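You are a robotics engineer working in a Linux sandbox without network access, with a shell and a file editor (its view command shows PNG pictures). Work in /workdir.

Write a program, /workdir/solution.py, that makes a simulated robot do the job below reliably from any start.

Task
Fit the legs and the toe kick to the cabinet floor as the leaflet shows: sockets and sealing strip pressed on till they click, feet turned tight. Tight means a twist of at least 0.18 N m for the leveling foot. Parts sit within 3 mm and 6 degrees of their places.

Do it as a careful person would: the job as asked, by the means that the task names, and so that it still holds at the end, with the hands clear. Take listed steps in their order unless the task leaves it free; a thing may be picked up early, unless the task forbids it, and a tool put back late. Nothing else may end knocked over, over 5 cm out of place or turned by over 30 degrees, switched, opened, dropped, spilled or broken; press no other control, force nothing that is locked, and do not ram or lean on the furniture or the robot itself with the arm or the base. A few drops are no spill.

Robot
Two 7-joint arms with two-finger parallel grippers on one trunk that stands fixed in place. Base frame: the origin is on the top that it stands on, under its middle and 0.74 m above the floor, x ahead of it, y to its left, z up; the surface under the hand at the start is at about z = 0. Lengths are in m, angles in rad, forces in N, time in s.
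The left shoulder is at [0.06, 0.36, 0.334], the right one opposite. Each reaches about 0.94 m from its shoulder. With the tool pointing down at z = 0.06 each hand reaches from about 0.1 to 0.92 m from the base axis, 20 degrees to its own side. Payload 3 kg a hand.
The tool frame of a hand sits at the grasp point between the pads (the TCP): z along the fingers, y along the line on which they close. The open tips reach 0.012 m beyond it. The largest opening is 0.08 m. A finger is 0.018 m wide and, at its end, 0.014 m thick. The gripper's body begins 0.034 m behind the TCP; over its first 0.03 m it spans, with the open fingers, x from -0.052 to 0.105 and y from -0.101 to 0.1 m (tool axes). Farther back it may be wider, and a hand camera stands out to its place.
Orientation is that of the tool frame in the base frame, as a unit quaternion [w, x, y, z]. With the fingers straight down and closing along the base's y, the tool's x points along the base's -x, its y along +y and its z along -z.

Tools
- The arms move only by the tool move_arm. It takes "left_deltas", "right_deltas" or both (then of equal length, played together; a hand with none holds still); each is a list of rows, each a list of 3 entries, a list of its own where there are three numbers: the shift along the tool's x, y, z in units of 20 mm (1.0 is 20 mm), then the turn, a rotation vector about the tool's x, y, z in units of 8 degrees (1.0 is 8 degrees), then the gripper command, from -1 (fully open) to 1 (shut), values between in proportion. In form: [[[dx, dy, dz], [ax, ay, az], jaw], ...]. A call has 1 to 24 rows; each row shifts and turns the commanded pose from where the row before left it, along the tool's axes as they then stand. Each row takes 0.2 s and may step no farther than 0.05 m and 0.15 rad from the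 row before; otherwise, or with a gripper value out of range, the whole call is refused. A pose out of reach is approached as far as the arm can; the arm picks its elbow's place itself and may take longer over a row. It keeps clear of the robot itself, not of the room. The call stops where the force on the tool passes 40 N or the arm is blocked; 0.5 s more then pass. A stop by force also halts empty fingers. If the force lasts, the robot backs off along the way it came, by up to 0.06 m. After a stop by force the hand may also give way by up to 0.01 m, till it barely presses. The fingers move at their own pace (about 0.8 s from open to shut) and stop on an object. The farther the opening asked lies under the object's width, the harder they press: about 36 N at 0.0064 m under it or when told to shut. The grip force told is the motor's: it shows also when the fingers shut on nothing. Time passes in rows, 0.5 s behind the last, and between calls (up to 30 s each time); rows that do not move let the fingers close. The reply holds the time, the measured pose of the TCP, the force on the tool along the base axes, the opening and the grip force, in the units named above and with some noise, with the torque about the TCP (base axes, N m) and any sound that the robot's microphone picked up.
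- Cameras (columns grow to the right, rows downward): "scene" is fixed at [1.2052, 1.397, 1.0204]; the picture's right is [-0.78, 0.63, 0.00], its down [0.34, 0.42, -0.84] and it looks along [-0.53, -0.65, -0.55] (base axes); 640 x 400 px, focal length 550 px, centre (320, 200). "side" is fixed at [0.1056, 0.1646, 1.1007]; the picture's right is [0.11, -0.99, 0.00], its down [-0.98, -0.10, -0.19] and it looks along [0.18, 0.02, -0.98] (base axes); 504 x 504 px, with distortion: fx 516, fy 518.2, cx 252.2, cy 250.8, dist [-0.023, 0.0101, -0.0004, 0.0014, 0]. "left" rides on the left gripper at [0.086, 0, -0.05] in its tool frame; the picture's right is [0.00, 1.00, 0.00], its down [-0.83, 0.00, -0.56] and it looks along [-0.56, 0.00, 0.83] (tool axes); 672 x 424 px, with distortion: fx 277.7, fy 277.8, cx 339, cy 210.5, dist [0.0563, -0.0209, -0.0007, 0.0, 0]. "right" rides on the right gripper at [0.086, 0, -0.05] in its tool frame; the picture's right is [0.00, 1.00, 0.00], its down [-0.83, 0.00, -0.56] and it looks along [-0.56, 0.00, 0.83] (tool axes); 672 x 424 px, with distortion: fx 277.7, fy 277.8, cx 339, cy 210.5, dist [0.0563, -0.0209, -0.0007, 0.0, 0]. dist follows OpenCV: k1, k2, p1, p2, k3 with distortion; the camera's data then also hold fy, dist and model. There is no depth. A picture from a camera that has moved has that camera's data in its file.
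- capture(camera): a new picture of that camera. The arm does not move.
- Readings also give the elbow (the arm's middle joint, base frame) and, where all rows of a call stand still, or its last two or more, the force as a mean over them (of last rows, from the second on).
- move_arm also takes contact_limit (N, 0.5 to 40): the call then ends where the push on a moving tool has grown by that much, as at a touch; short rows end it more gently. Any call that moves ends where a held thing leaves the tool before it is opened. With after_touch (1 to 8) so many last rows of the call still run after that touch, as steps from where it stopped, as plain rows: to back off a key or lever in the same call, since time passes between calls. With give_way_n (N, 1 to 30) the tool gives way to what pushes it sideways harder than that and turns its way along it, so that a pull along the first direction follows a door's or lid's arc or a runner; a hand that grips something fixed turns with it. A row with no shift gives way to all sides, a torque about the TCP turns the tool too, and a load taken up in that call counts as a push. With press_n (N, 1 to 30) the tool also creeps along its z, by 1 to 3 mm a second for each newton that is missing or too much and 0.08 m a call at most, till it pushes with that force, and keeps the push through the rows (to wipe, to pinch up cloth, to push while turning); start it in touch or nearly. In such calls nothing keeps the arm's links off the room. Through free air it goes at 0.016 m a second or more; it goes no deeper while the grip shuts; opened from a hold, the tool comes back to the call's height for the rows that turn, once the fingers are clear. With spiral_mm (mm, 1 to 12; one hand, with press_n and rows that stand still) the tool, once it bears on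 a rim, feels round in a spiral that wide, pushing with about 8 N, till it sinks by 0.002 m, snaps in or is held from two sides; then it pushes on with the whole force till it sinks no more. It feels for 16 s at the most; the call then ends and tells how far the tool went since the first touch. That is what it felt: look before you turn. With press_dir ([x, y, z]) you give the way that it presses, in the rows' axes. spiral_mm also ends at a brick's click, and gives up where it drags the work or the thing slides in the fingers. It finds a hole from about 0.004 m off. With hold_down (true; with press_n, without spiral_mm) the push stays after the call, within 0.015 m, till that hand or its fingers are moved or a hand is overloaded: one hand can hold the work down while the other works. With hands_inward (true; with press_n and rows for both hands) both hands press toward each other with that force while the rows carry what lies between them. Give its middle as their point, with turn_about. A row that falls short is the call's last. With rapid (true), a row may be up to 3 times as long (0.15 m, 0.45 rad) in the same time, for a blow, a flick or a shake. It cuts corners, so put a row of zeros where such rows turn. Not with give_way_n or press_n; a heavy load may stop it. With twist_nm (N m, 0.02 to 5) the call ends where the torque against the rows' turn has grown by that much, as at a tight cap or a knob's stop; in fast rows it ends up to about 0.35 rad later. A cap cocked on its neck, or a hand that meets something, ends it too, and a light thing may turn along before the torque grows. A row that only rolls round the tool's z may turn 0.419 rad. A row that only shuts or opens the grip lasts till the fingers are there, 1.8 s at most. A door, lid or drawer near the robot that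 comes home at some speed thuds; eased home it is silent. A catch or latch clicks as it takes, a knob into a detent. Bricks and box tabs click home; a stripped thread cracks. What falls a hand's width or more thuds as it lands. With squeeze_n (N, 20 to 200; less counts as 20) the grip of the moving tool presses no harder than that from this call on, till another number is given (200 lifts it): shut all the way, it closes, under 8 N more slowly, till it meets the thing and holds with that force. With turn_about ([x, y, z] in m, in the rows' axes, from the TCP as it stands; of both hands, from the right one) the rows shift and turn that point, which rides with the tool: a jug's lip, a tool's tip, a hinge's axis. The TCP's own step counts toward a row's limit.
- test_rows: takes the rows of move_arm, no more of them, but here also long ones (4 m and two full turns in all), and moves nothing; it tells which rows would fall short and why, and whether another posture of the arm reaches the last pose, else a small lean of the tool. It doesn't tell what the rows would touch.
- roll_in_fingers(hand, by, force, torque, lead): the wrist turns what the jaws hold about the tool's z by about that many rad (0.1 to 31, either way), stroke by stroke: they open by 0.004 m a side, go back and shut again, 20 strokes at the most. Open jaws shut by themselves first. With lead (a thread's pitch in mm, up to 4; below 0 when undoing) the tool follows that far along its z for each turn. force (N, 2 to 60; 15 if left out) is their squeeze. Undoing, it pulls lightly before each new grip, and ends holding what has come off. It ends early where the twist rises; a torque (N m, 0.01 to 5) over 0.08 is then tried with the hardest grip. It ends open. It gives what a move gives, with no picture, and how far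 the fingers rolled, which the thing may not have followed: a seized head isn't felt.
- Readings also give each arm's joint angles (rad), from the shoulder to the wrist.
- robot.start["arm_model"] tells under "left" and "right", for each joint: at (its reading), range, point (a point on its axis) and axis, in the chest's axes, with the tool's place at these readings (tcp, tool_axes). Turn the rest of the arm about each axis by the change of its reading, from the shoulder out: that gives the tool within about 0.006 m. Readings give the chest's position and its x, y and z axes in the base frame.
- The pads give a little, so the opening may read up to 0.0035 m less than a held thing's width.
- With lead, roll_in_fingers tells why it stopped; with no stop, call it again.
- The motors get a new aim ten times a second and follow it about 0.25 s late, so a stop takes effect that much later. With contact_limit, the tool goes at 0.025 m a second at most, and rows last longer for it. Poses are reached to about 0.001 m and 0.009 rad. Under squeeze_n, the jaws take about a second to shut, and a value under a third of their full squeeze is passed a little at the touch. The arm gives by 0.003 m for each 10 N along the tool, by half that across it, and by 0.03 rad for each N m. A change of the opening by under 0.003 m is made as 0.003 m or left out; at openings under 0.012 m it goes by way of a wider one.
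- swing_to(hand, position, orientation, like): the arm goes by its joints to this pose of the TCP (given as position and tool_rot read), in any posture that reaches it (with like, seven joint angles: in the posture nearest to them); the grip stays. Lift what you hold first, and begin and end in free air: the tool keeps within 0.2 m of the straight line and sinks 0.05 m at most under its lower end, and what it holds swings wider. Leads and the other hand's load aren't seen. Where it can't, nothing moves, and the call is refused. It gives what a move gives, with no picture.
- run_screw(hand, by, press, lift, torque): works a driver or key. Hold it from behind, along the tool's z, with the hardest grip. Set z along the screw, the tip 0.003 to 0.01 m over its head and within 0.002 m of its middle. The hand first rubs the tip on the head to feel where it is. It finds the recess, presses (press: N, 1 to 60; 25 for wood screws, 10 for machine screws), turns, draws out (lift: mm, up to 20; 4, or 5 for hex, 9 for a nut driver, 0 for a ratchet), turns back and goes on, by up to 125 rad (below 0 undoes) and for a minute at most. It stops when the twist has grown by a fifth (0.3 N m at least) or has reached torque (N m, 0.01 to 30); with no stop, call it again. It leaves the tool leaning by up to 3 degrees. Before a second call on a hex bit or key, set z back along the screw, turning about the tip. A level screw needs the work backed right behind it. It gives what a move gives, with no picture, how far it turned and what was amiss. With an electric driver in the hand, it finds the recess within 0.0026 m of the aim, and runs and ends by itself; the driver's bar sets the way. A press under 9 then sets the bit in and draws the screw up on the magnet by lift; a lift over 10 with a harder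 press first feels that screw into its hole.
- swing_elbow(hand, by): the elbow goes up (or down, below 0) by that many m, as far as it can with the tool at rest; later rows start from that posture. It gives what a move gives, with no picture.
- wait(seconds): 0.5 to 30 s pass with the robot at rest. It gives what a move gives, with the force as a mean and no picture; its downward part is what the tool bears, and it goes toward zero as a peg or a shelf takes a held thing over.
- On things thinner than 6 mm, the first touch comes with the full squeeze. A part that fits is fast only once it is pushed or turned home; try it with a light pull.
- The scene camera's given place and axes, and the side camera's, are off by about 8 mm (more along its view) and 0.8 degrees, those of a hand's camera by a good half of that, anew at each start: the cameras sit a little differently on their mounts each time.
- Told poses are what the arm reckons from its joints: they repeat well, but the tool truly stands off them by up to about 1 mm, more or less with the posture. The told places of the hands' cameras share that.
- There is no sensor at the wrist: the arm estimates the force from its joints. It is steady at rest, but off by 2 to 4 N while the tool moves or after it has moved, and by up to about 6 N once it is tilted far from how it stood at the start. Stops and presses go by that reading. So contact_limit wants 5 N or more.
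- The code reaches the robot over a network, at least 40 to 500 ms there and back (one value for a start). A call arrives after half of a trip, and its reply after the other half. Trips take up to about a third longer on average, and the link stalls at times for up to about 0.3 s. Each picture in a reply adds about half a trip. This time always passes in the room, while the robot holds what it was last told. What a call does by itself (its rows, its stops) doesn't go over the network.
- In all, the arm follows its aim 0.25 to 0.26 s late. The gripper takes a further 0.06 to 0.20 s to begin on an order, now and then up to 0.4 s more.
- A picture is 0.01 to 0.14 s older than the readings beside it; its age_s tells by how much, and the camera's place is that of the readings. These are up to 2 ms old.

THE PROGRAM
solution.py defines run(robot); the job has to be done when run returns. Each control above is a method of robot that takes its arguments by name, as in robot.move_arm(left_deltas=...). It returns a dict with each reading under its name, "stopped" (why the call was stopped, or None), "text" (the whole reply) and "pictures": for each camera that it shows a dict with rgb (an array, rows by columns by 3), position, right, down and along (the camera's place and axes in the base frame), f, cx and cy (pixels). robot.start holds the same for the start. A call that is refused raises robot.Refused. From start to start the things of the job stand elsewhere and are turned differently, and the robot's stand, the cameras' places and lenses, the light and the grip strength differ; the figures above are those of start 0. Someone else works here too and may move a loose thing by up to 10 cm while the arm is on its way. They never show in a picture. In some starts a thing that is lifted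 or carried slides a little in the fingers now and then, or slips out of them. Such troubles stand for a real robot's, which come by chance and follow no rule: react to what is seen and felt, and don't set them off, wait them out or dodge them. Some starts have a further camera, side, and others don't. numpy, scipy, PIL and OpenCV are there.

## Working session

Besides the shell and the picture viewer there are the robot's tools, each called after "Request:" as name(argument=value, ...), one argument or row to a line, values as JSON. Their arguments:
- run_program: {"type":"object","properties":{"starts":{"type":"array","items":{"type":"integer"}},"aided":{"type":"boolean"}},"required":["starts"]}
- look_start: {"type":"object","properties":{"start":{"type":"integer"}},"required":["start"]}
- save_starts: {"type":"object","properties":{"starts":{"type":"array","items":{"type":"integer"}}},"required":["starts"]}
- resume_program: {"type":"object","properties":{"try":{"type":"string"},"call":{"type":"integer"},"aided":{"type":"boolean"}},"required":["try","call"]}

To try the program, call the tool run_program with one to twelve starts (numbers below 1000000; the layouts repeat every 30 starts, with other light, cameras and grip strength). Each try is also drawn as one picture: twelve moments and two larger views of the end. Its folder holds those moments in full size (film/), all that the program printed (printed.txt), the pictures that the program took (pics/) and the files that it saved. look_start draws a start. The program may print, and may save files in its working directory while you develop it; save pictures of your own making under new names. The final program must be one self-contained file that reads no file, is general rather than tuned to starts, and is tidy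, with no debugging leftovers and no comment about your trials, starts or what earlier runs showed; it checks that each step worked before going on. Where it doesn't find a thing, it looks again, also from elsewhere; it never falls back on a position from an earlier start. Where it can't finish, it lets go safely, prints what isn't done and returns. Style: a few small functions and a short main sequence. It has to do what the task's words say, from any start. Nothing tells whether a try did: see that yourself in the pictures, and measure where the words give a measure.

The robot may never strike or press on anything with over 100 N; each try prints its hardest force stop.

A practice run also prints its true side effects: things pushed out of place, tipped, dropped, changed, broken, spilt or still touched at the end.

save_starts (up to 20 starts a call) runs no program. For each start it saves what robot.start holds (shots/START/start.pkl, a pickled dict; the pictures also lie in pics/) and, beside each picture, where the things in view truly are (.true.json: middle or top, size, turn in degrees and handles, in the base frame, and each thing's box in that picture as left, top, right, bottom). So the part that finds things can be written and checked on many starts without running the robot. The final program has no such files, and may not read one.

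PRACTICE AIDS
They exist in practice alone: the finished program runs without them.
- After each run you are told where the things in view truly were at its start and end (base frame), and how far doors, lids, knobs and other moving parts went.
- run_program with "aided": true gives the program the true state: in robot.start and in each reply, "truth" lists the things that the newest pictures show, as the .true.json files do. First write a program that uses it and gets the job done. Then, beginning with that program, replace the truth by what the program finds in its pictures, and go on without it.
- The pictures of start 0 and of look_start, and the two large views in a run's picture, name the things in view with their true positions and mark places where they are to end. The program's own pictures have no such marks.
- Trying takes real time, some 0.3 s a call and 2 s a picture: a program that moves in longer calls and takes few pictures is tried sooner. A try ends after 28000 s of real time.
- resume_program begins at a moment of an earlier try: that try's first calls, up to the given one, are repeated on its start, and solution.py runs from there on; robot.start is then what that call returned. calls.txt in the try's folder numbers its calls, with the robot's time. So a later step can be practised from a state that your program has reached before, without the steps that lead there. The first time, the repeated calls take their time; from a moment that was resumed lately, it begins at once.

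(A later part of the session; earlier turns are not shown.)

View /tmp/m_side.png

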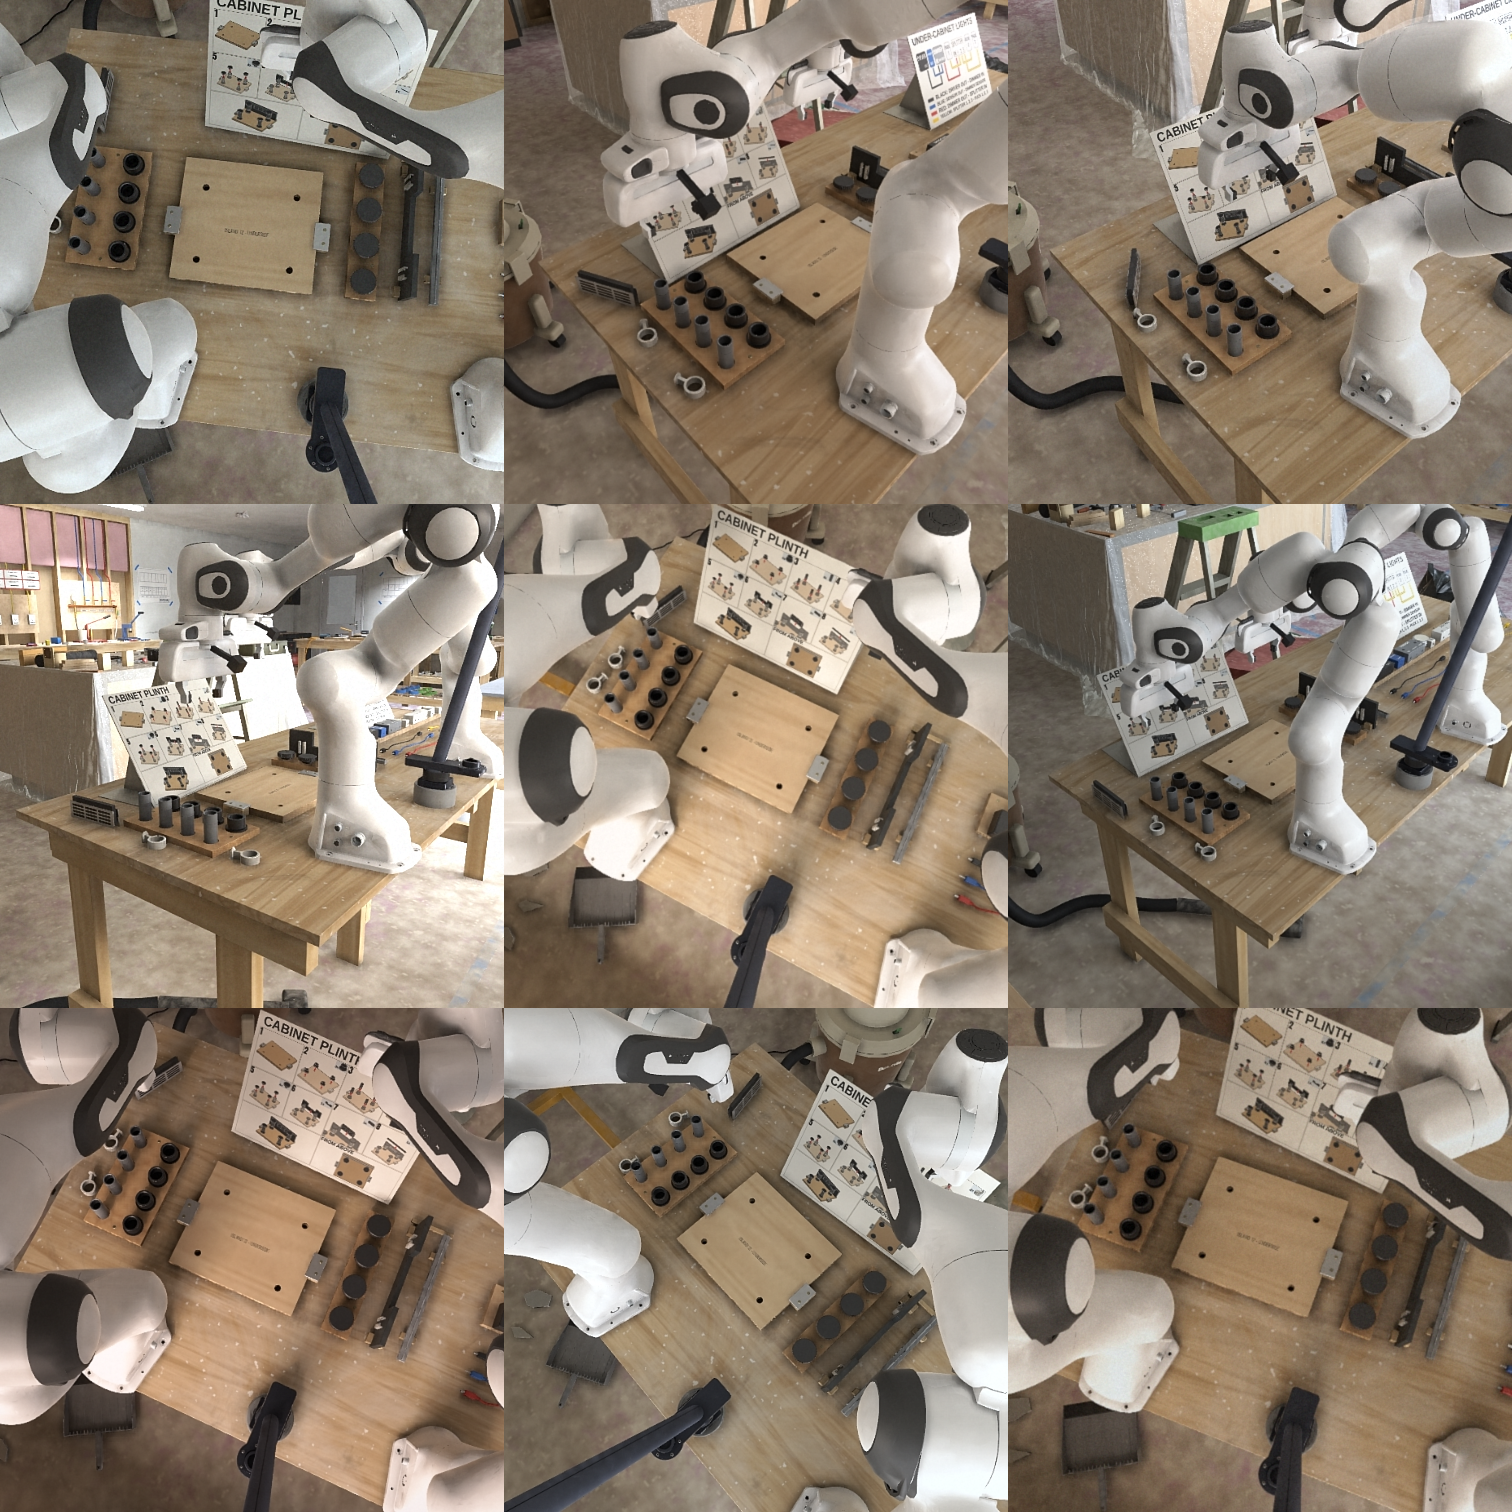

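View /tmp/leaf.png

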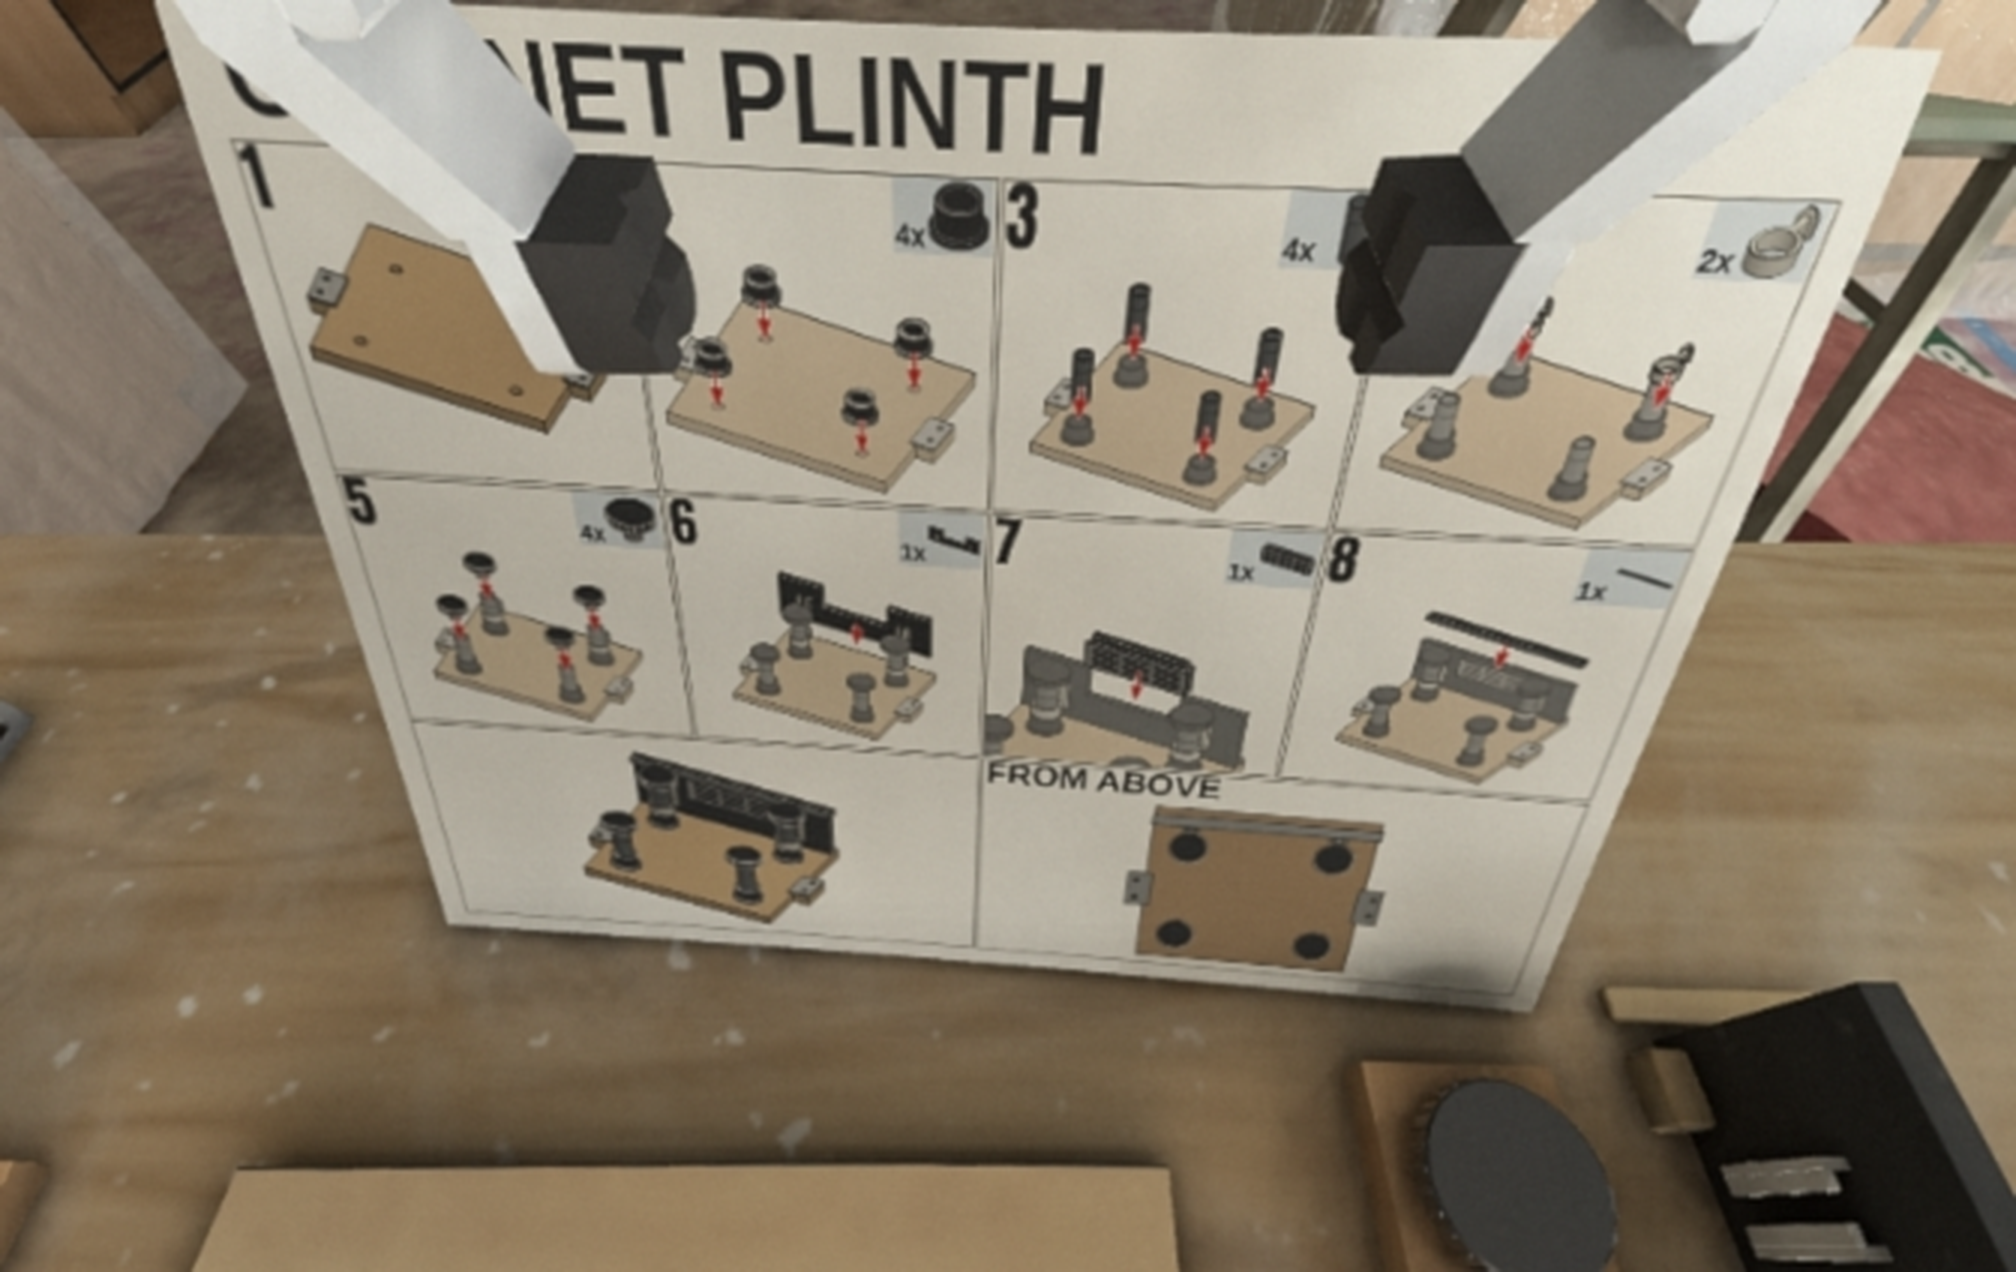

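View /tmp/m_scene.png

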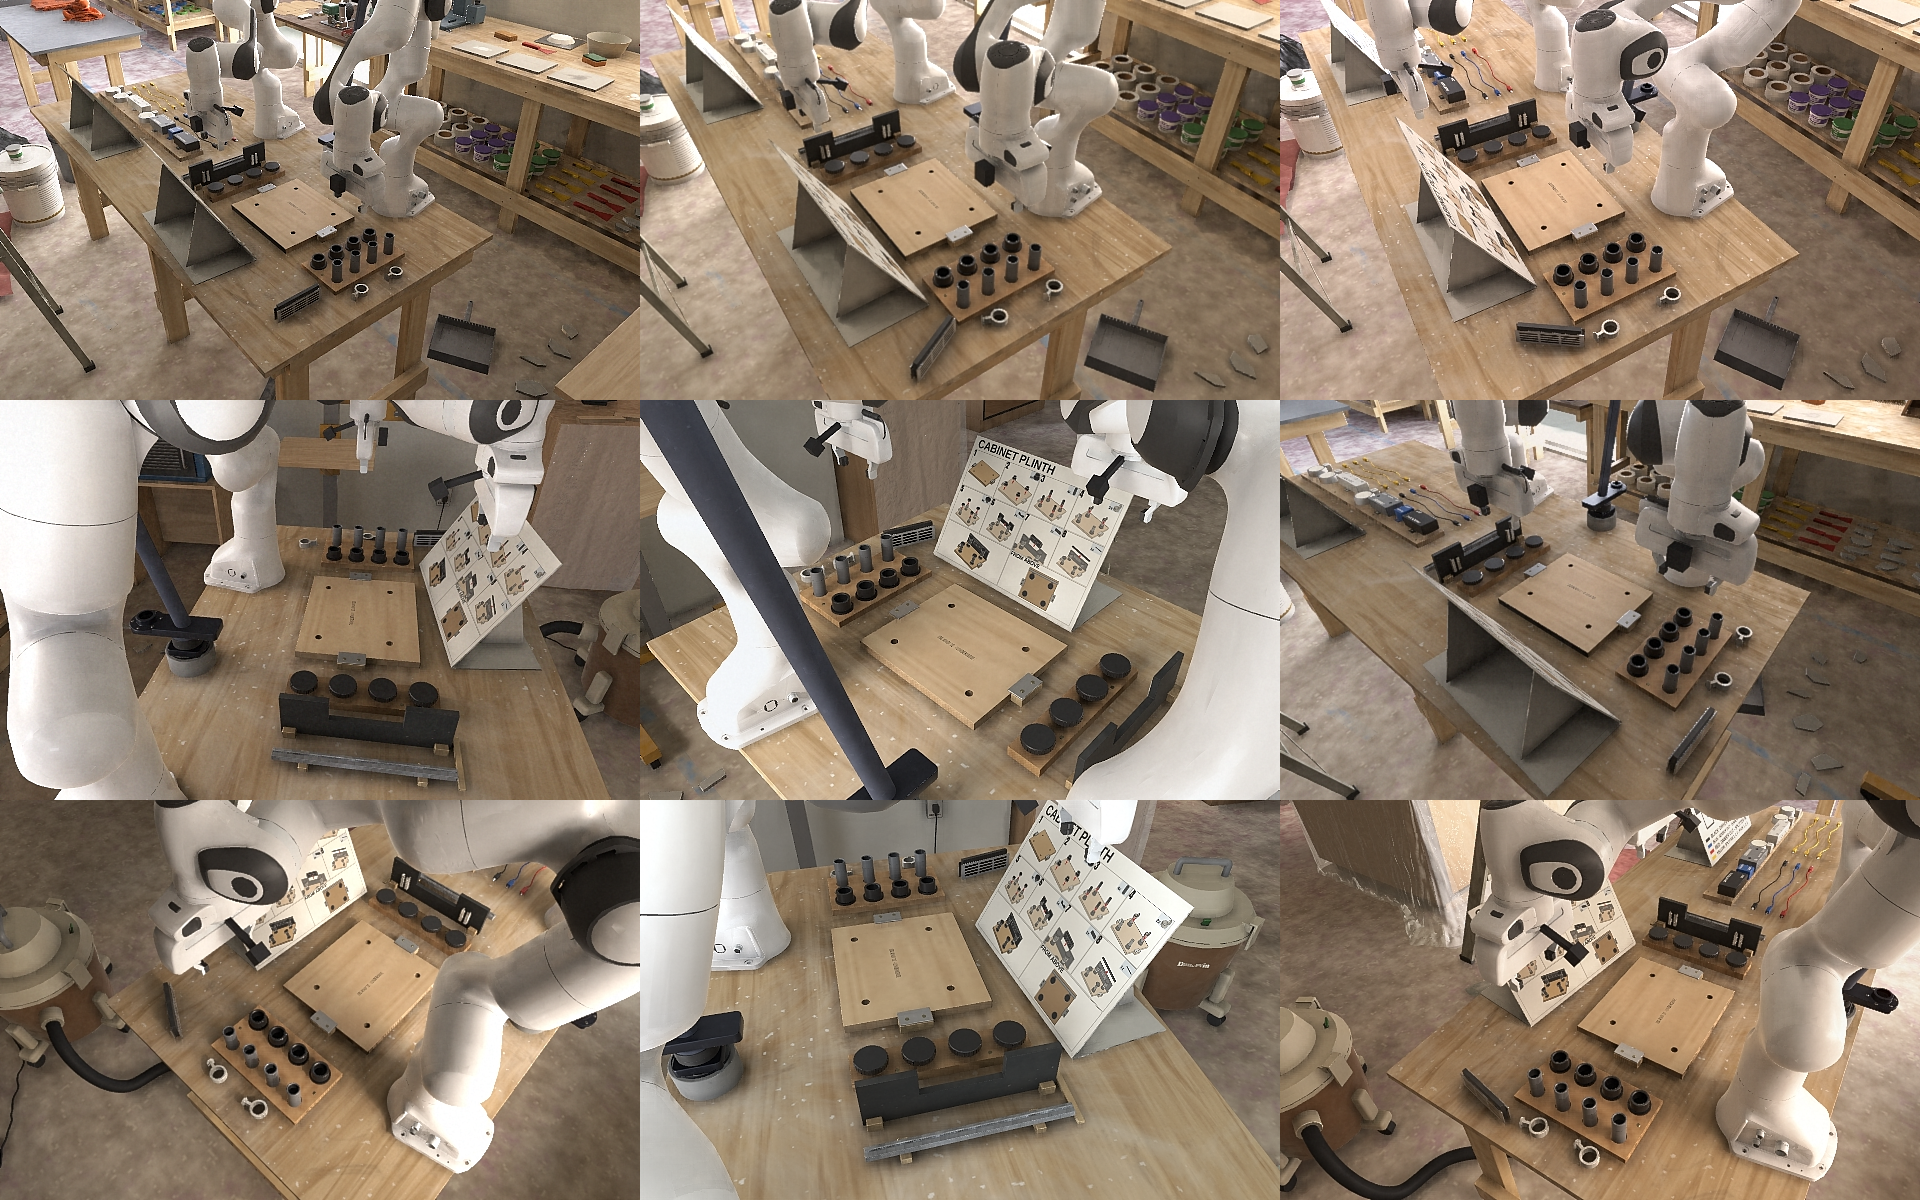

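Request:
save_starts(
  starts=[10,11,12,13,14,15,16,17,18,19],
)

```text
shots/10: start.pkl, pics/000_scene.true.json, pics/000_right.true.json, pics/000_left.true.json, pics/000_side.true.json
shots/11: start.pkl, pics/000_scene.true.json, pics/000_right.true.json, pics/000_left.true.json, pics/000_side.true.json
shots/12: start.pkl, pics/000_scene.true.json, pics/000_right.true.json, pics/000_left.true.json, pics/000_side.true.json
shots/13: start.pkl, pics/000_scene.true.json, pics/000_right.true.json, pics/000_left.true.json, pics/000_side.true.json
shots/14: start.pkl, pics/000_scene.true.json, pics/000_right.true.json, pics/000_left.true.json, pics/000_side.true.json
shots/15: start.pkl, pics/000_scene.true.json, pics/000_right.true.json, pics/000_left.true.json, pics/000_side.true.json
shots/16: start.pkl, pics/000_scene.true.json, pics/000_right.true.json, pics/000_left.true.json, pics/000_side.true.json
shots/17: start.pkl, pics/000_scene.true.json, pics/000_right.true.json, pics/000_left.true.json, pics/000_side.true.json
shots/18: start.pkl, pics/000_scene.true.json, pics/000_right.true.json, pics/000_left.true.json, pics/000_side.true.json
shots/19: start.pkl, pics/000_scene.true.json, pics/000_right.true.json, pics/000_left.true.json, pics/000_side.true.json
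```

```bash
cd /workdir; cat > tools_truth.py <<'E'
import json,glob,pickle,sys
for i in range(20):
    th={}
    for f in glob.glob(f'shots/{i}/pics/*.true.json'):
        for t in json.load(open(f))['things']:
            th[(t['name'],tuple(t['centre']))]=t
    s=pickle.load(open(f'shots/{i}/start.pkl','rb'))
    print(i,s['left_position'],s['right_position'],s['chest position'],list(s['pictures']))
    by={}
    for (n,c),t in sorted(th.items()): by.setdefault(n,[]).append(t)
    for n,l in by.items():
        if n in('leg tube','leg socket','leveling foot'): l=[l[0],l[-1]]
        print('   ',n,[(t['centre'],t['yaw']) for t in l], l[0]['size'] if i==0 or n not in ('leg tube','leg socket','leveling foot','toe kick','toe kick clip','vent grille') else '')
E
python3 tools_truth.py
```

```text
0 [0.4284, 0.5512, 0.2677] [0.5583, 0.0968, 0.2966] [0.0001, 0.0, 0.334] ['scene', 'right', 'left', 'side']
    leg socket [([0.26, 0.46, 0.023], 0.0), ([0.455, 0.46, 0.023], 0.0)] [0.048, 0.048, 0.039]
    leg tube [([0.26, 0.54, 0.038], 0.0), ([0.455, 0.54, 0.038], 0.0)] [0.028, 0.028, 0.075]
    leveling foot [([0.255, -0.06, 0.022], 0.0), ([0.486, -0.06, 0.022], 0.0)] [0.054, 0.054, 0.037]
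    toe kick [([0.38, -0.146, 0.046], -180.0)] [0.305, 0.02, 0.092]
    toe kick clip [([0.313, 0.615, 0.012], -90.0), ([0.437, 0.611, 0.012], -78.0)] [0.037, 0.056, 0.023]
    vent grille [([0.597, 0.553, 0.025], 0.0)] [0.14, 0.017, 0.051]
1 [0.3665, 0.5431, 0.2805] [0.5458, 0.0062, 0.2421] [0.0, -0.0001, 0.3339] ['scene', 'right', 'left', 'side']
    leg socket [([0.26, 0.46, 0.023], 0.0), ([0.455, 0.46, 0.023], 0.0)] 
    leg tube [([0.26, 0.54, 0.038], 0.0), ([0.455, 0.54, 0.038], 0.0)] 
    leveling foot [([0.255, -0.06, 0.022], 0.0), ([0.486, -0.06, 0.022], 0.0)] 
    toe kick [([0.38, -0.146, 0.046], -180.0)] 
    toe kick clip [([0.269, 0.615, 0.012], -70.0), ([0.42, 0.607, 0.012], -112.0)] 
    vent grille [([0.568, 0.604, 0.025], 26.0)] 
2 [0.3456, 0.4242, 0.2969] [0.6037, 0.0081, 0.2763] [0.0, 0.0001, 0.3339] ['scene', 'right', 'left', 'side']
    leg socket [([0.26, 0.46, 0.023], 0.0), ([0.455, 0.46, 0.023], 0.0)] 
    leg tube [([0.26, 0.54, 0.038], 0.0), ([0.455, 0.54, 0.038], 0.0)] 
    leveling foot [([0.255, -0.06, 0.022], 0.0), ([0.486, -0.06, 0.022], 0.0)] 
    toe kick [([0.38, -0.146, 0.046], -180.0)] 
    toe kick clip [([0.281, 0.62, 0.012], -92.0), ([0.442, 0.626, 0.012], -86.0)] 
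    vent grille [([0.55, 0.583, 0.025], -36.0)] 
3 [0.3321, 0.4767, 0.2947] [0.5588, 0.0422, 0.3364] [-0.0001, -0.0, 0.334] ['scene', 'right', 'left', 'side']
    leg socket [([0.26, 0.46, 0.023], 0.0), ([0.455, 0.46, 0.023], 0.0)] 
    leg tube [([0.26, 0.54, 0.038], 0.0), ([0.455, 0.54, 0.038], 0.0)] 
    leveling foot [([0.255, -0.06, 0.022], 0.0), ([0.486, -0.06, 0.022], 0.0)] 
    toe kick [([0.38, -0.146, 0.046], -180.0)] 
    toe kick clip [([0.169, 0.543, 0.012], -76.0), ([0.361, 0.602, 0.012], -90.0)] 
    vent grille [([0.564, 0.597, 0.025], 6.0)] 
4 [0.3971, 0.5416, 0.2675] [0.5757, 0.0316, 0.2903] [0.0001, -0.0001, 0.334] ['scene', 'right', 'left', 'side']
    leg socket [([0.26, 0.46, 0.023], 0.0), ([0.455, 0.46, 0.023], 0.0)] 
    leg tube [([0.26, 0.54, 0.038], 0.0), ([0.455, 0.54, 0.038], 0.0)] 
    leveling foot [([0.255, -0.06, 0.022], 0.0), ([0.486, -0.06, 0.022], 0.0)] 
    toe kick [([0.38, -0.146, 0.046], -180.0)] 
    toe kick clip [([0.295, 0.623, 0.012], -106.0), ([0.378, 0.613, 0.012], -86.0)] 
    vent grille [([0.553, 0.575, 0.025], -21.0)] 
5 [0.4246, 0.5206, 0.2761] [0.4761, 0.0942, 0.2685] [-0.0002, 0.0001, 0.334] ['scene', 'right', 'left', 'side']
    leg socket [([0.26, 0.46, 0.023], 0.0), ([0.455, 0.46, 0.023], 0.0)] 
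    leg tube [([0.26, 0.54, 0.038], 0.0), ([0.455, 0.54, 0.038], 0.0)] 
    leveling foot [([0.255, -0.06, 0.022], 0.0), ([0.486, -0.06, 0.022], 0.0)] 
    toe kick [([0.38, -0.146, 0.046], -180.0)] 
    toe kick clip [([0.213, 0.595, 0.012], -84.0), ([0.373, 0.612, 0.012], -122.0)] 
    vent grille [([0.534, 0.635, 0.025], -3.0)] 
6 [0.4298, 0.5165, 0.344] [0.6187, 0.0164, 0.3335] [0.0, 0.0001, 0.3341] ['scene', 'right', 'left', 'side']
    leg socket [([0.26, 0.46, 0.023], 0.0), ([0.455, 0.46, 0.023], 0.0)] 
    leg tube [([0.26, 0.54, 0.038], 0.0), ([0.455, 0.54, 0.038], 0.0)] 
    leveling foot [([0.255, -0.06, 0.022], 0.0), ([0.486, -0.06, 0.022], 0.0)] 
    toe kick [([0.38, -0.146, 0.046], -180.0)] 
    toe kick clip [([0.312, 0.606, 0.012], -75.0), ([0.435, 0.607, 0.012], -101.0)] 
    vent grille [([0.624, 0.579, 0.025], -29.0)] 
7 [0.4541, 0.4951, 0.2546] [0.6134, 0.0518, 0.3121] [-0.0001, -0.0, 0.3341] ['scene', 'right', 'left', 'side']
    leg socket [([0.26, 0.46, 0.023], 0.0), ([0.455, 0.46, 0.023], 0.0)] 
    leg tube [([0.26, 0.54, 0.038], 0.0), ([0.455, 0.54, 0.038], 0.0)] 
    leveling foot [([0.255, -0.06, 0.022], 0.0), ([0.486, -0.06, 0.022], 0.0)] 
    toe kick [([0.38, -0.146, 0.046], -180.0)] 
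    toe kick clip [([0.261, 0.595, 0.012], -93.0), ([0.448, 0.616, 0.012], -109.0)] 
    vent grille [([0.619, 0.537, 0.025], 13.0)] 
8 [0.4627, 0.4869, 0.3026] [0.4851, 0.0206, 0.3333] [0.0002, 0.0001, 0.334] ['scene', 'right', 'left', 'side']
    leg socket [([0.26, 0.46, 0.023], 0.0), ([0.455, 0.46, 0.023], 0.0)] 
    leg tube [([0.26, 0.54, 0.038], 0.0), ([0.455, 0.54, 0.038], 0.0)] 
    leveling foot [([0.255, -0.06, 0.022], 0.0), ([0.486, -0.06, 0.022], 0.0)] 
    toe kick [([0.38, -0.146, 0.046], -180.0)] 
    toe kick clip [([0.295, 0.6, 0.012], -106.0), ([0.413, 0.606, 0.012], -77.0)] 
    vent grille [([0.537, 0.608, 0.025], -11.0)] 
9 [0.3295, 0.4523, 0.3465] [0.5927, 0.0569, 0.3241] [0.0001, -0.0001, 0.3341] ['scene', 'right', 'left', 'side']
    leg socket [([0.26, 0.46, 0.023], 0.0), ([0.455, 0.46, 0.023], 0.0)] 
    leg tube [([0.26, 0.54, 0.038], 0.0), ([0.455, 0.54, 0.038], 0.0)] 
    leveling foot [([0.255, -0.06, 0.022], 0.0), ([0.486, -0.06, 0.022], 0.0)] 
    toe kick [([0.38, -0.146, 0.046], -180.0)] 
    toe kick clip [([0.259, 0.616, 0.012], -72.0), ([0.34, 0.624, 0.012], -91.0)] 
    vent grille [([0.604, 0.516, 0.025], -17.0)] 
10 [0.3381, 0.52, 0.3255] [0.5545, 0.022, 0.3439] [0.0, 0.0, 0.334] ['scene', 'right', 'left', 'side']
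    leg socket [([0.26, 0.46, 0.023], 0.0), ([0.455, 0.46, 0.023], 0.0)] 
    leg tube [([0.26, 0.54, 0.038], 0.0), ([0.455, 0.54, 0.038], 0.0)] 
    leveling foot [([0.255, -0.06, 0.022], 0.0), ([0.486, -0.06, 0.022], 0.0)] 
    toe kick [([0.38, -0.146, 0.046], -180.0)] 
    toe kick clip [([0.208, 0.632, 0.012], -89.0), ([0.394, 0.596, 0.012], -92.0)] 
    vent grille [([0.502, 0.611, 0.025], -14.0)] 
11 [0.35, 0.4556, 0.3376] [0.5488, 0.1084, 0.3321] [-0.0, 0.0, 0.3341] ['scene', 'right', 'left', 'side']
    leg socket [([0.26, 0.46, 0.023], 0.0), ([0.455, 0.46, 0.023], 0.0)] 
    leg tube [([0.26, 0.54, 0.038], 0.0), ([0.455, 0.54, 0.038], 0.0)] 
    leveling foot [([0.255, -0.06, 0.022], 0.0), ([0.486, -0.06, 0.022], 0.0)] 
    toe kick [([0.38, -0.146, 0.046], -180.0)] 
    toe kick clip [([0.307, 0.627, 0.012], -102.0), ([0.5, 0.6, 0.012], -62.0)] 
    vent grille [([0.617, 0.571, 0.025], -27.0)] 
12 [0.3231, 0.4505, 0.3199] [0.5779, 0.116, 0.2522] [-0.0, -0.0002, 0.3339] ['scene', 'right', 'left', 'side']
    leg socket [([0.26, 0.46, 0.023], 0.0), ([0.455, 0.46, 0.023], 0.0)] 
    leg tube [([0.26, 0.54, 0.038], 0.0), ([0.455, 0.54, 0.038], 0.0)] 
    leveling foot [([0.255, -0.06, 0.022], 0.0), ([0.486, -0.06, 0.022], 0.0)] 
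    toe kick [([0.38, -0.146, 0.046], -180.0)] 
    toe kick clip [([0.253, 0.617, 0.012], -74.0), ([0.4, 0.619, 0.012], -102.0)] 
    vent grille [([0.545, 0.616, 0.025], -11.0)] 
13 [0.3853, 0.5743, 0.3164] [0.5562, 0.0621, 0.3266] [0.0001, 0.0, 0.334] ['scene', 'right', 'left', 'side']
    leg socket [([0.26, 0.46, 0.023], 0.0), ([0.455, 0.46, 0.023], 0.0)] 
    leg tube [([0.26, 0.54, 0.038], 0.0), ([0.455, 0.54, 0.038], 0.0)] 
    leveling foot [([0.255, -0.06, 0.022], 0.0), ([0.486, -0.06, 0.022], 0.0)] 
    toe kick [([0.38, -0.146, 0.046], -180.0)] 
    toe kick clip [([0.216, 0.631, 0.012], -98.0), ([0.427, 0.603, 0.012], -116.0)] 
    vent grille [([0.58, 0.571, 0.025], 26.0)] 
14 [0.3731, 0.558, 0.2515] [0.6571, 0.0036, 0.2908] [-0.0001, -0.0001, 0.334] ['scene', 'right', 'left', 'side']
    leg socket [([0.26, 0.46, 0.023], 0.0), ([0.455, 0.46, 0.023], 0.0)] 
    leg tube [([0.26, 0.54, 0.038], 0.0), ([0.455, 0.54, 0.038], 0.0)] 
    leveling foot [([0.255, -0.06, 0.022], 0.0), ([0.486, -0.06, 0.022], 0.0)] 
    toe kick [([0.38, -0.146, 0.046], -180.0)] 
    toe kick clip [([0.265, 0.615, 0.012], -84.0), ([0.341, 0.626, 0.012], -79.0)] 
    vent grille [([0.591, 0.566, 0.025], 22.0)] 
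15 [0.4205, 0.4929, 0.3508] [0.6061, 0.0635, 0.3063] [0.0001, -0.0001, 0.334] ['scene', 'right', 'left', 'side']
    leg socket [([0.26, 0.46, 0.023], 0.0), ([0.455, 0.46, 0.023], 0.0)] 
    leg tube [([0.26, 0.54, 0.038], 0.0), ([0.455, 0.54, 0.038], 0.0)] 
    leveling foot [([0.255, -0.06, 0.022], 0.0), ([0.486, -0.06, 0.022], 0.0)] 
    toe kick [([0.38, -0.146, 0.046], -180.0)] 
    toe kick clip [([0.316, 0.599, 0.012], -75.0), ([0.398, 0.605, 0.012], -79.0)] 
    vent grille [([0.56, 0.57, 0.025], 29.0)] 
16 [0.4399, 0.5083, 0.3347] [0.5281, 0.0082, 0.3489] [0.0002, 0.0001, 0.334] ['scene', 'right', 'left', 'side']
    leg socket [([0.26, 0.46, 0.023], 0.0), ([0.455, 0.46, 0.023], 0.0)] 
    leg tube [([0.26, 0.54, 0.038], 0.0), ([0.455, 0.54, 0.038], 0.0)] 
    leveling foot [([0.255, -0.06, 0.022], 0.0), ([0.486, -0.06, 0.022], 0.0)] 
    toe kick [([0.38, -0.146, 0.046], -180.0)] 
    toe kick clip [([0.212, 0.597, 0.012], -89.0), ([0.498, 0.601, 0.012], -83.0)] 
    vent grille [([0.579, 0.537, 0.025], 11.0)] 
17 [0.4497, 0.4958, 0.246] [0.5288, 0.087, 0.2829] [0.0, 0.0001, 0.3342] ['scene', 'right', 'left', 'side']
    leg socket [([0.26, 0.46, 0.023], 0.0), ([0.455, 0.46, 0.023], 0.0)] 
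    leg tube [([0.26, 0.54, 0.038], 0.0), ([0.455, 0.54, 0.038], 0.0)] 
    leveling foot [([0.255, -0.06, 0.022], 0.0), ([0.486, -0.06, 0.022], 0.0)] 
    toe kick [([0.38, -0.146, 0.046], -180.0)] 
    toe kick clip [([0.181, 0.616, 0.012], -69.0), ([0.333, 0.602, 0.012], -100.0)] 
    vent grille [([0.576, 0.602, 0.025], -20.0)] 
18 [0.363, 0.5188, 0.3284] [0.5856, 0.0204, 0.2592] [0.0001, 0.0001, 0.334] ['scene', 'right', 'left', 'side']
    leg socket [([0.26, 0.46, 0.023], 0.0), ([0.455, 0.46, 0.023], 0.0)] 
    leg tube [([0.26, 0.54, 0.038], 0.0), ([0.455, 0.54, 0.038], 0.0)] 
    leveling foot [([0.255, -0.06, 0.022], 0.0), ([0.486, -0.06, 0.022], 0.0)] 
    toe kick [([0.38, -0.146, 0.046], -180.0)] 
    toe kick clip [([0.224, 0.617, 0.012], -111.0), ([0.417, 0.607, 0.012], -71.0)] 
    vent grille [([0.553, 0.628, 0.025], -11.0)] 
19 [0.3831, 0.4929, 0.2409] [0.617, 0.0279, 0.3362] [0.0002, 0.0001, 0.3341] ['scene', 'right', 'left', 'side']
    leg socket [([0.26, 0.46, 0.023], 0.0), ([0.455, 0.46, 0.023], 0.0)] 
    leg tube [([0.26, 0.54, 0.038], 0.0), ([0.455, 0.54, 0.038], 0.0)] 
    leveling foot [([0.255, -0.06, 0.022], 0.0), ([0.486, -0.06, 0.022], 0.0)] 
    toe kick [([0.38, -0.146, 0.046], -180.0)] 
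    toe kick clip [([0.16, 0.543, 0.012], -68.0), ([0.373, 0.595, 0.012], -108.0)] 
    vent grille [([0.571, 0.601, 0.025], -7.0)] 
```

```bash
mkdir -p /workdir/dev && cd /workdir/dev && cat > base.py <<'E'
import numpy as np, cv2, pickle, math, os
from scipy.spatial.transform import Rotation as Rot
DOWN = np.diag([-1.0, 1.0, -1.0])
def rz(a): return Rot.from_rotvec([0,0,a]).as_matrix()
def ry(a): return Rot.from_rotvec([0,a,0]).as_matrix()
def rx(a): return Rot.from_rotvec([a,0,0]).as_matrix()
def down(yaw=0.0, tilt=0.0): return rz(np.radians(yaw)) @ ry(np.radians(tilt)) @ DOWN
class Arm:
    def __init__(s, robot, side):
        s.robot, s.side, s.jaw = robot, side, -1.0
        s.take(robot.start)
    def take(s, r):
        s.r = r
        s.p = np.array(r[s.side+'_position'], float)
        q = r[s.side+'_tool_rot']
        s.R = Rot.from_quat([q[1],q[2],q[3],q[0]]).as_matrix()
        s.f = np.array(r[s.side+'_contact_force'], float)
        s.t = np.array(r[s.side+'_torque'], float)
        s.o = r[s.side+'_opening']
        return r
    def rows(s, p, R, step=0.04, turn=0.13, p0=None, R0=None):
        p0 = s.p if p0 is None else p0; R0 = s.R if R0 is None else R0
        w = Rot.from_matrix(R0.T @ R).as_rotvec(); d = np.asarray(p)-p0
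        n = max(1, math.ceil(np.linalg.norm(d)/step), math.ceil(np.linalg.norm(w)/turn))
        return [[((R0 @ Rot.from_rotvec(w*i/n).as_matrix()).T @ d/n/0.02).tolist(), (w/n/np.radians(8)).tolist(), s.jaw] for i in range(n)]
    def play(s, rows, **kw):
        return s.take(s.robot.move_arm(**{s.side+'_deltas': rows}, **kw))
    def go(s, p, R=None, step=0.04, **kw):
        R = s.R if R is None else R
        rows = s.rows(p, R, step)
        for i in range(0, len(rows), 24):
            r = s.play(rows[i:i+24], **kw)
            if r['stopped']: print('STOP', r['stopped']); break
        return r
    def grip(s, width, **kw):
        s.jaw = float(np.clip(1-width/0.04, -1, 1))
        return s.play([[[0,0,0],[0,0,0],s.jaw]], **kw)
    def snap(s, name, cam=None):
        cam = cam or s.side
        r = s.robot.capture(camera=cam)
        pic = dict(r['pictures'][cam]); pic['tp']=s.p; pic['tR']=s.R; pic['truth']=r.get('truth'); pic['o']=s.o
        pickle.dump(pic, open(name+'.pkl','wb'))
        return pic
E
cat > e1.py <<'E'
def cam_at(a, c, yaw, tilt):
    R = down(yaw, tilt)
    p = np.array(c) - R @ np.array([0.086,0,-0.05])
    r = a.go(p, R)
    print(a.side, 'err', np.round((a.p-p)*1000,1), np.round(np.degrees(Rot.from_matrix(a.R@R.T).as_rotvec()),2), r[a.side+'_joint angles'], r['clock'], list(r['pictures']))
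    return r
def run(robot):
    L, R = Arm(robot,'left'), Arm(robot,'right')
    r = R.go([0.40,-0.12,0.32], down(0)); print(r['text']); print(r.keys())
    cam_at(R,[0.37,-0.12,0.30],0,34); R.snap('r_top')
    cam_at(R,[0.28,-0.15,0.22],0,34); R.snap('r_top1')
    cam_at(R,[0.47,-0.15,0.22],0,34); R.snap('r_top2')
    cam_at(R,[0.37,0.03,0.25],-90,0); R.snap('r_in')
    cam_at(R,[0.48,0.0,0.2],-90,0); R.snap('r_in2')
    cam_at(R,[0.28,0.0,0.2],-90,0); R.snap('r_in3')
    cam_at(R,[0.37,-0.15,0.35],0,0)
    cam_at(R,[0.37,-0.33,0.22],90,0); R.snap('r_out')
    cam_at(R,[0.30,-0.3,0.32],0,0)
    cam_at(L,[0.37,0.55,0.32],0,34); L.snap('l_top')
    cam_at(L,[0.37,0.20,0.32],0,34); L.snap('l_floor')
    cam_at(L,[0.44,0.12,0.24],0,-15); L.snap('l_leaf1')
    cam_at(L,[0.44,0.26,0.24],0,-15); L.snap('l_leaf2')
    cam_at(L,[0.40,0.20,0.2],0,-15); L.snap('l_leaf3')
    cam_at(L,[0.37,0.55,0.32],0,0)
    cam_at(L,[0.36,0.61,0.16],0,0); L.snap('l_clip')
E
cat base.py e1.py > ../solution.py
```

```text
(no output)
```

Request:
run_program(
  starts=[0],
  aided=true,
)

```text
start 0: the program ran to its end; ended at 49 s after 30 calls; force stops 0; side effects: none; picture: runs/003_start0/film.png
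truly, at the start (base frame, m): leg tube middle [0.26, 0.54, 0.038], turned 0.0 degrees; leg tube middle [0.325, 0.54, 0.038], turned 0.0 degrees; leg tube middle [0.39, 0.54, 0.038], turned 0.0 degrees; leg tube middle [0.455, 0.54, 0.038], turned 0.0 degrees; toe kick clip middle [0.313, 0.615, 0.012], turned -90.0 degrees; toe kick clip middle [0.437, 0.611, 0.012], turned -78.0 degrees; toe kick middle [0.38, -0.146, 0.046], turned -180.0 degrees; vent grille middle [0.597, 0.553, 0.025], turned 0.0 degrees; leg socket middle [0.26, 0.46, 0.023], turned 0.0 degrees; leveling foot middle [0.255, -0.06, 0.022], turned 0.0 degrees; leg socket middle [0.325, 0.46, 0.023], turned 0.0 degrees; leveling foot middle [0.332, -0.06, 0.022], turned 0.0 degrees; leg socket middle [0.39, 0.46, 0.023], turned 0.0 degrees; leveling foot middle [0.409, -0.06, 0.022], turned 0.0 degrees; leg socket middle [0.455, 0.46, 0.023], turned 0.0 degrees; leveling foot middle [0.486, -0.06, 0.022], turned 0.0 degrees
truly, at the end (base frame, m): leg tube middle [0.26, 0.54, 0.038], turned 0.0 degrees; leg tube middle [0.325, 0.54, 0.038], turned 0.0 degrees; leg tube middle [0.39, 0.54, 0.038], turned 0.0 degrees; leg tube middle [0.455, 0.54, 0.038], turned 0.0 degrees; toe kick clip middle [0.313, 0.615, 0.012], turned -90.0 degrees; toe kick clip middle [0.437, 0.611, 0.012], turned -78.0 degrees; toe kick middle [0.38, -0.146, 0.046], turned -180.0 degrees; vent grille middle [0.597, 0.553, 0.025], turned 0.0 degrees; leg socket middle [0.26, 0.46, 0.023], turned 0.0 degrees; leveling foot middle [0.255, -0.06, 0.022], turned 0.0 degrees; leg socket middle [0.325, 0.46, 0.023], turned 0.0 degrees; leveling foot middle [0.332, -0.06, 0.022], turned 0.0 degrees; leg socket middle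 [0.39, 0.46, 0.023], turned 0.0 degrees; leveling foot middle [0.409, -0.06, 0.022], turned 0.0 degrees; leg socket middle [0.455, 0.46, 0.023], turned 0.0 degrees; leveling foot middle [0.486, -0.06, 0.022], turned 0.0 degrees
right_contact_force: [-0.2, -0.6, -0.4]
right_torque: [0.16, -0.01, 0.02]
right_opening: 0.08
right_finger_force: 0.1
right_joint angles: [0.585, -0.384, 0.028, 2.51, 0.014, 1.014, 0.606]
right_elbow: [0.024, -0.3809, 0.6579]
right joints allow a turn about the tool's z of: [1.571, -5.061]
chest position: [0.0, 0.0, 0.334]
chest axes: [[1.0, -0.0002, 0.0], [0.0002, 1.0, 0.0], [0.0, 0.0, 1.0]]
dict_keys(['stopped', 'text', 'clock', 'left_position', 'left_tool_rot', 'left_contact_force', 'left_torque', 'left_opening', 'left_finger_force', 'left_joint angles', 'left_elbow', 'right_position', 'right_tool_rot', 'right_contact_force', 'right_torque', 'right_opening', 'right_finger_force', 'right_joint angles', 'right_elbow', "right joints allow a turn about the tool's z of", 'chest position', 'chest axes', 'truth', 'pictures'])
right err [-0.1 -0.3  0.6] [0.  0.3 0. ] [0.557, 0.122, -0.075, 2.22, 0.278, 1.353, 0.34] 4.2 []
right err [ 0.6 -0.1 -0.6] [-0.19 -0.06  0.18] [0.578, 0.063, -0.038, 2.571, 0.333, 1.058, 0.29] 6.4 []
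right err [ 0.8 -0.4  1.1] [ 0.07 -0.28  0.22] [0.497, 0.463, -0.147, 1.948, 0.264, 1.309, 0.201] 9.0 []
right err [-0.4  0.5 -0.2] [ 0.08  0.08 -0.32] [2.45, 1.002, -1.702, 2.498, 1.115, 1.199, 1.58] 14.3 []
right err [ 0.   0.7 -0.3] [ 0.08  0.4  -0.08] [1.974, 0.977, -1.438, 2.29, 1.169, 1.112, 1.393] 16.4 []
right err [ 0.  -1.4 -0.6] [ 0.08 -0.41  0.32] [2.779, 1.023, -1.681, 2.77, 1.255, 1.096, 1.62] 19.0 []
right err [ 0.5  0.5 -0.5] [-0.11  0.46  0.23] [2.419, 0.609, -2.025, 2.402, 0.607, 1.126, 0.014] 23.0 []
right err [ 0.   0.1 -0.3] [ 0.08 -0.24  0.08] [2.566, 0.63, -2.03, 2.875, 0.852, 0.777, -1.808] 26.5 []
right err [0.4 0.3 0.6] [-0.23 -0.34 -0.23] [2.309, 1.056, -2.159, 2.752, 0.85, 1.288, -0.496] 30.4 []
left err [-0.   0.4 -0.2] [0.03 0.08 0.11] [-0.51, 0.035, 0.117, 2.276, -0.222, 1.396, -0.288] 32.3 []
left err [-0.6 -0.2  0.5] [ 0.11 -0.06 -0.03] [-0.117, 0.0, 0.452, 2.314, 0.187, 1.396, 0.25] 35.6 []
left err [ 0.2  0.2 -0.3] [-0.23  0.07 -0.03] [-0.037, 0.058, 0.504, 2.417, -0.319, 0.461, 0.738] 38.4 []
left err [-0.  -0.4  0.3] [ 0.04  0.18 -0.34] [-0.141, -0.084, 0.356, 2.594, -0.07, 0.372, 0.276] 40.6 []
left err [ 0.3 -0.2 -0.4] [-0.06 -0.29  0.45] [-0.12, -0.028, 0.456, 2.667, -0.3, 0.26, 0.627] 42.8 []
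left err [1.  0.1 1. ] [ 0.    0.   -0.34] [-0.372, -0.243, -0.073, 2.508, -0.023, 0.876, -0.435] 46.3 []
left err [-0.2  0.5 -0.1] [ 0.11 -0.11  0.11] [-0.426, 0.176, -0.141, 2.536, 0.058, 0.429, -0.614] 48.1 []
```

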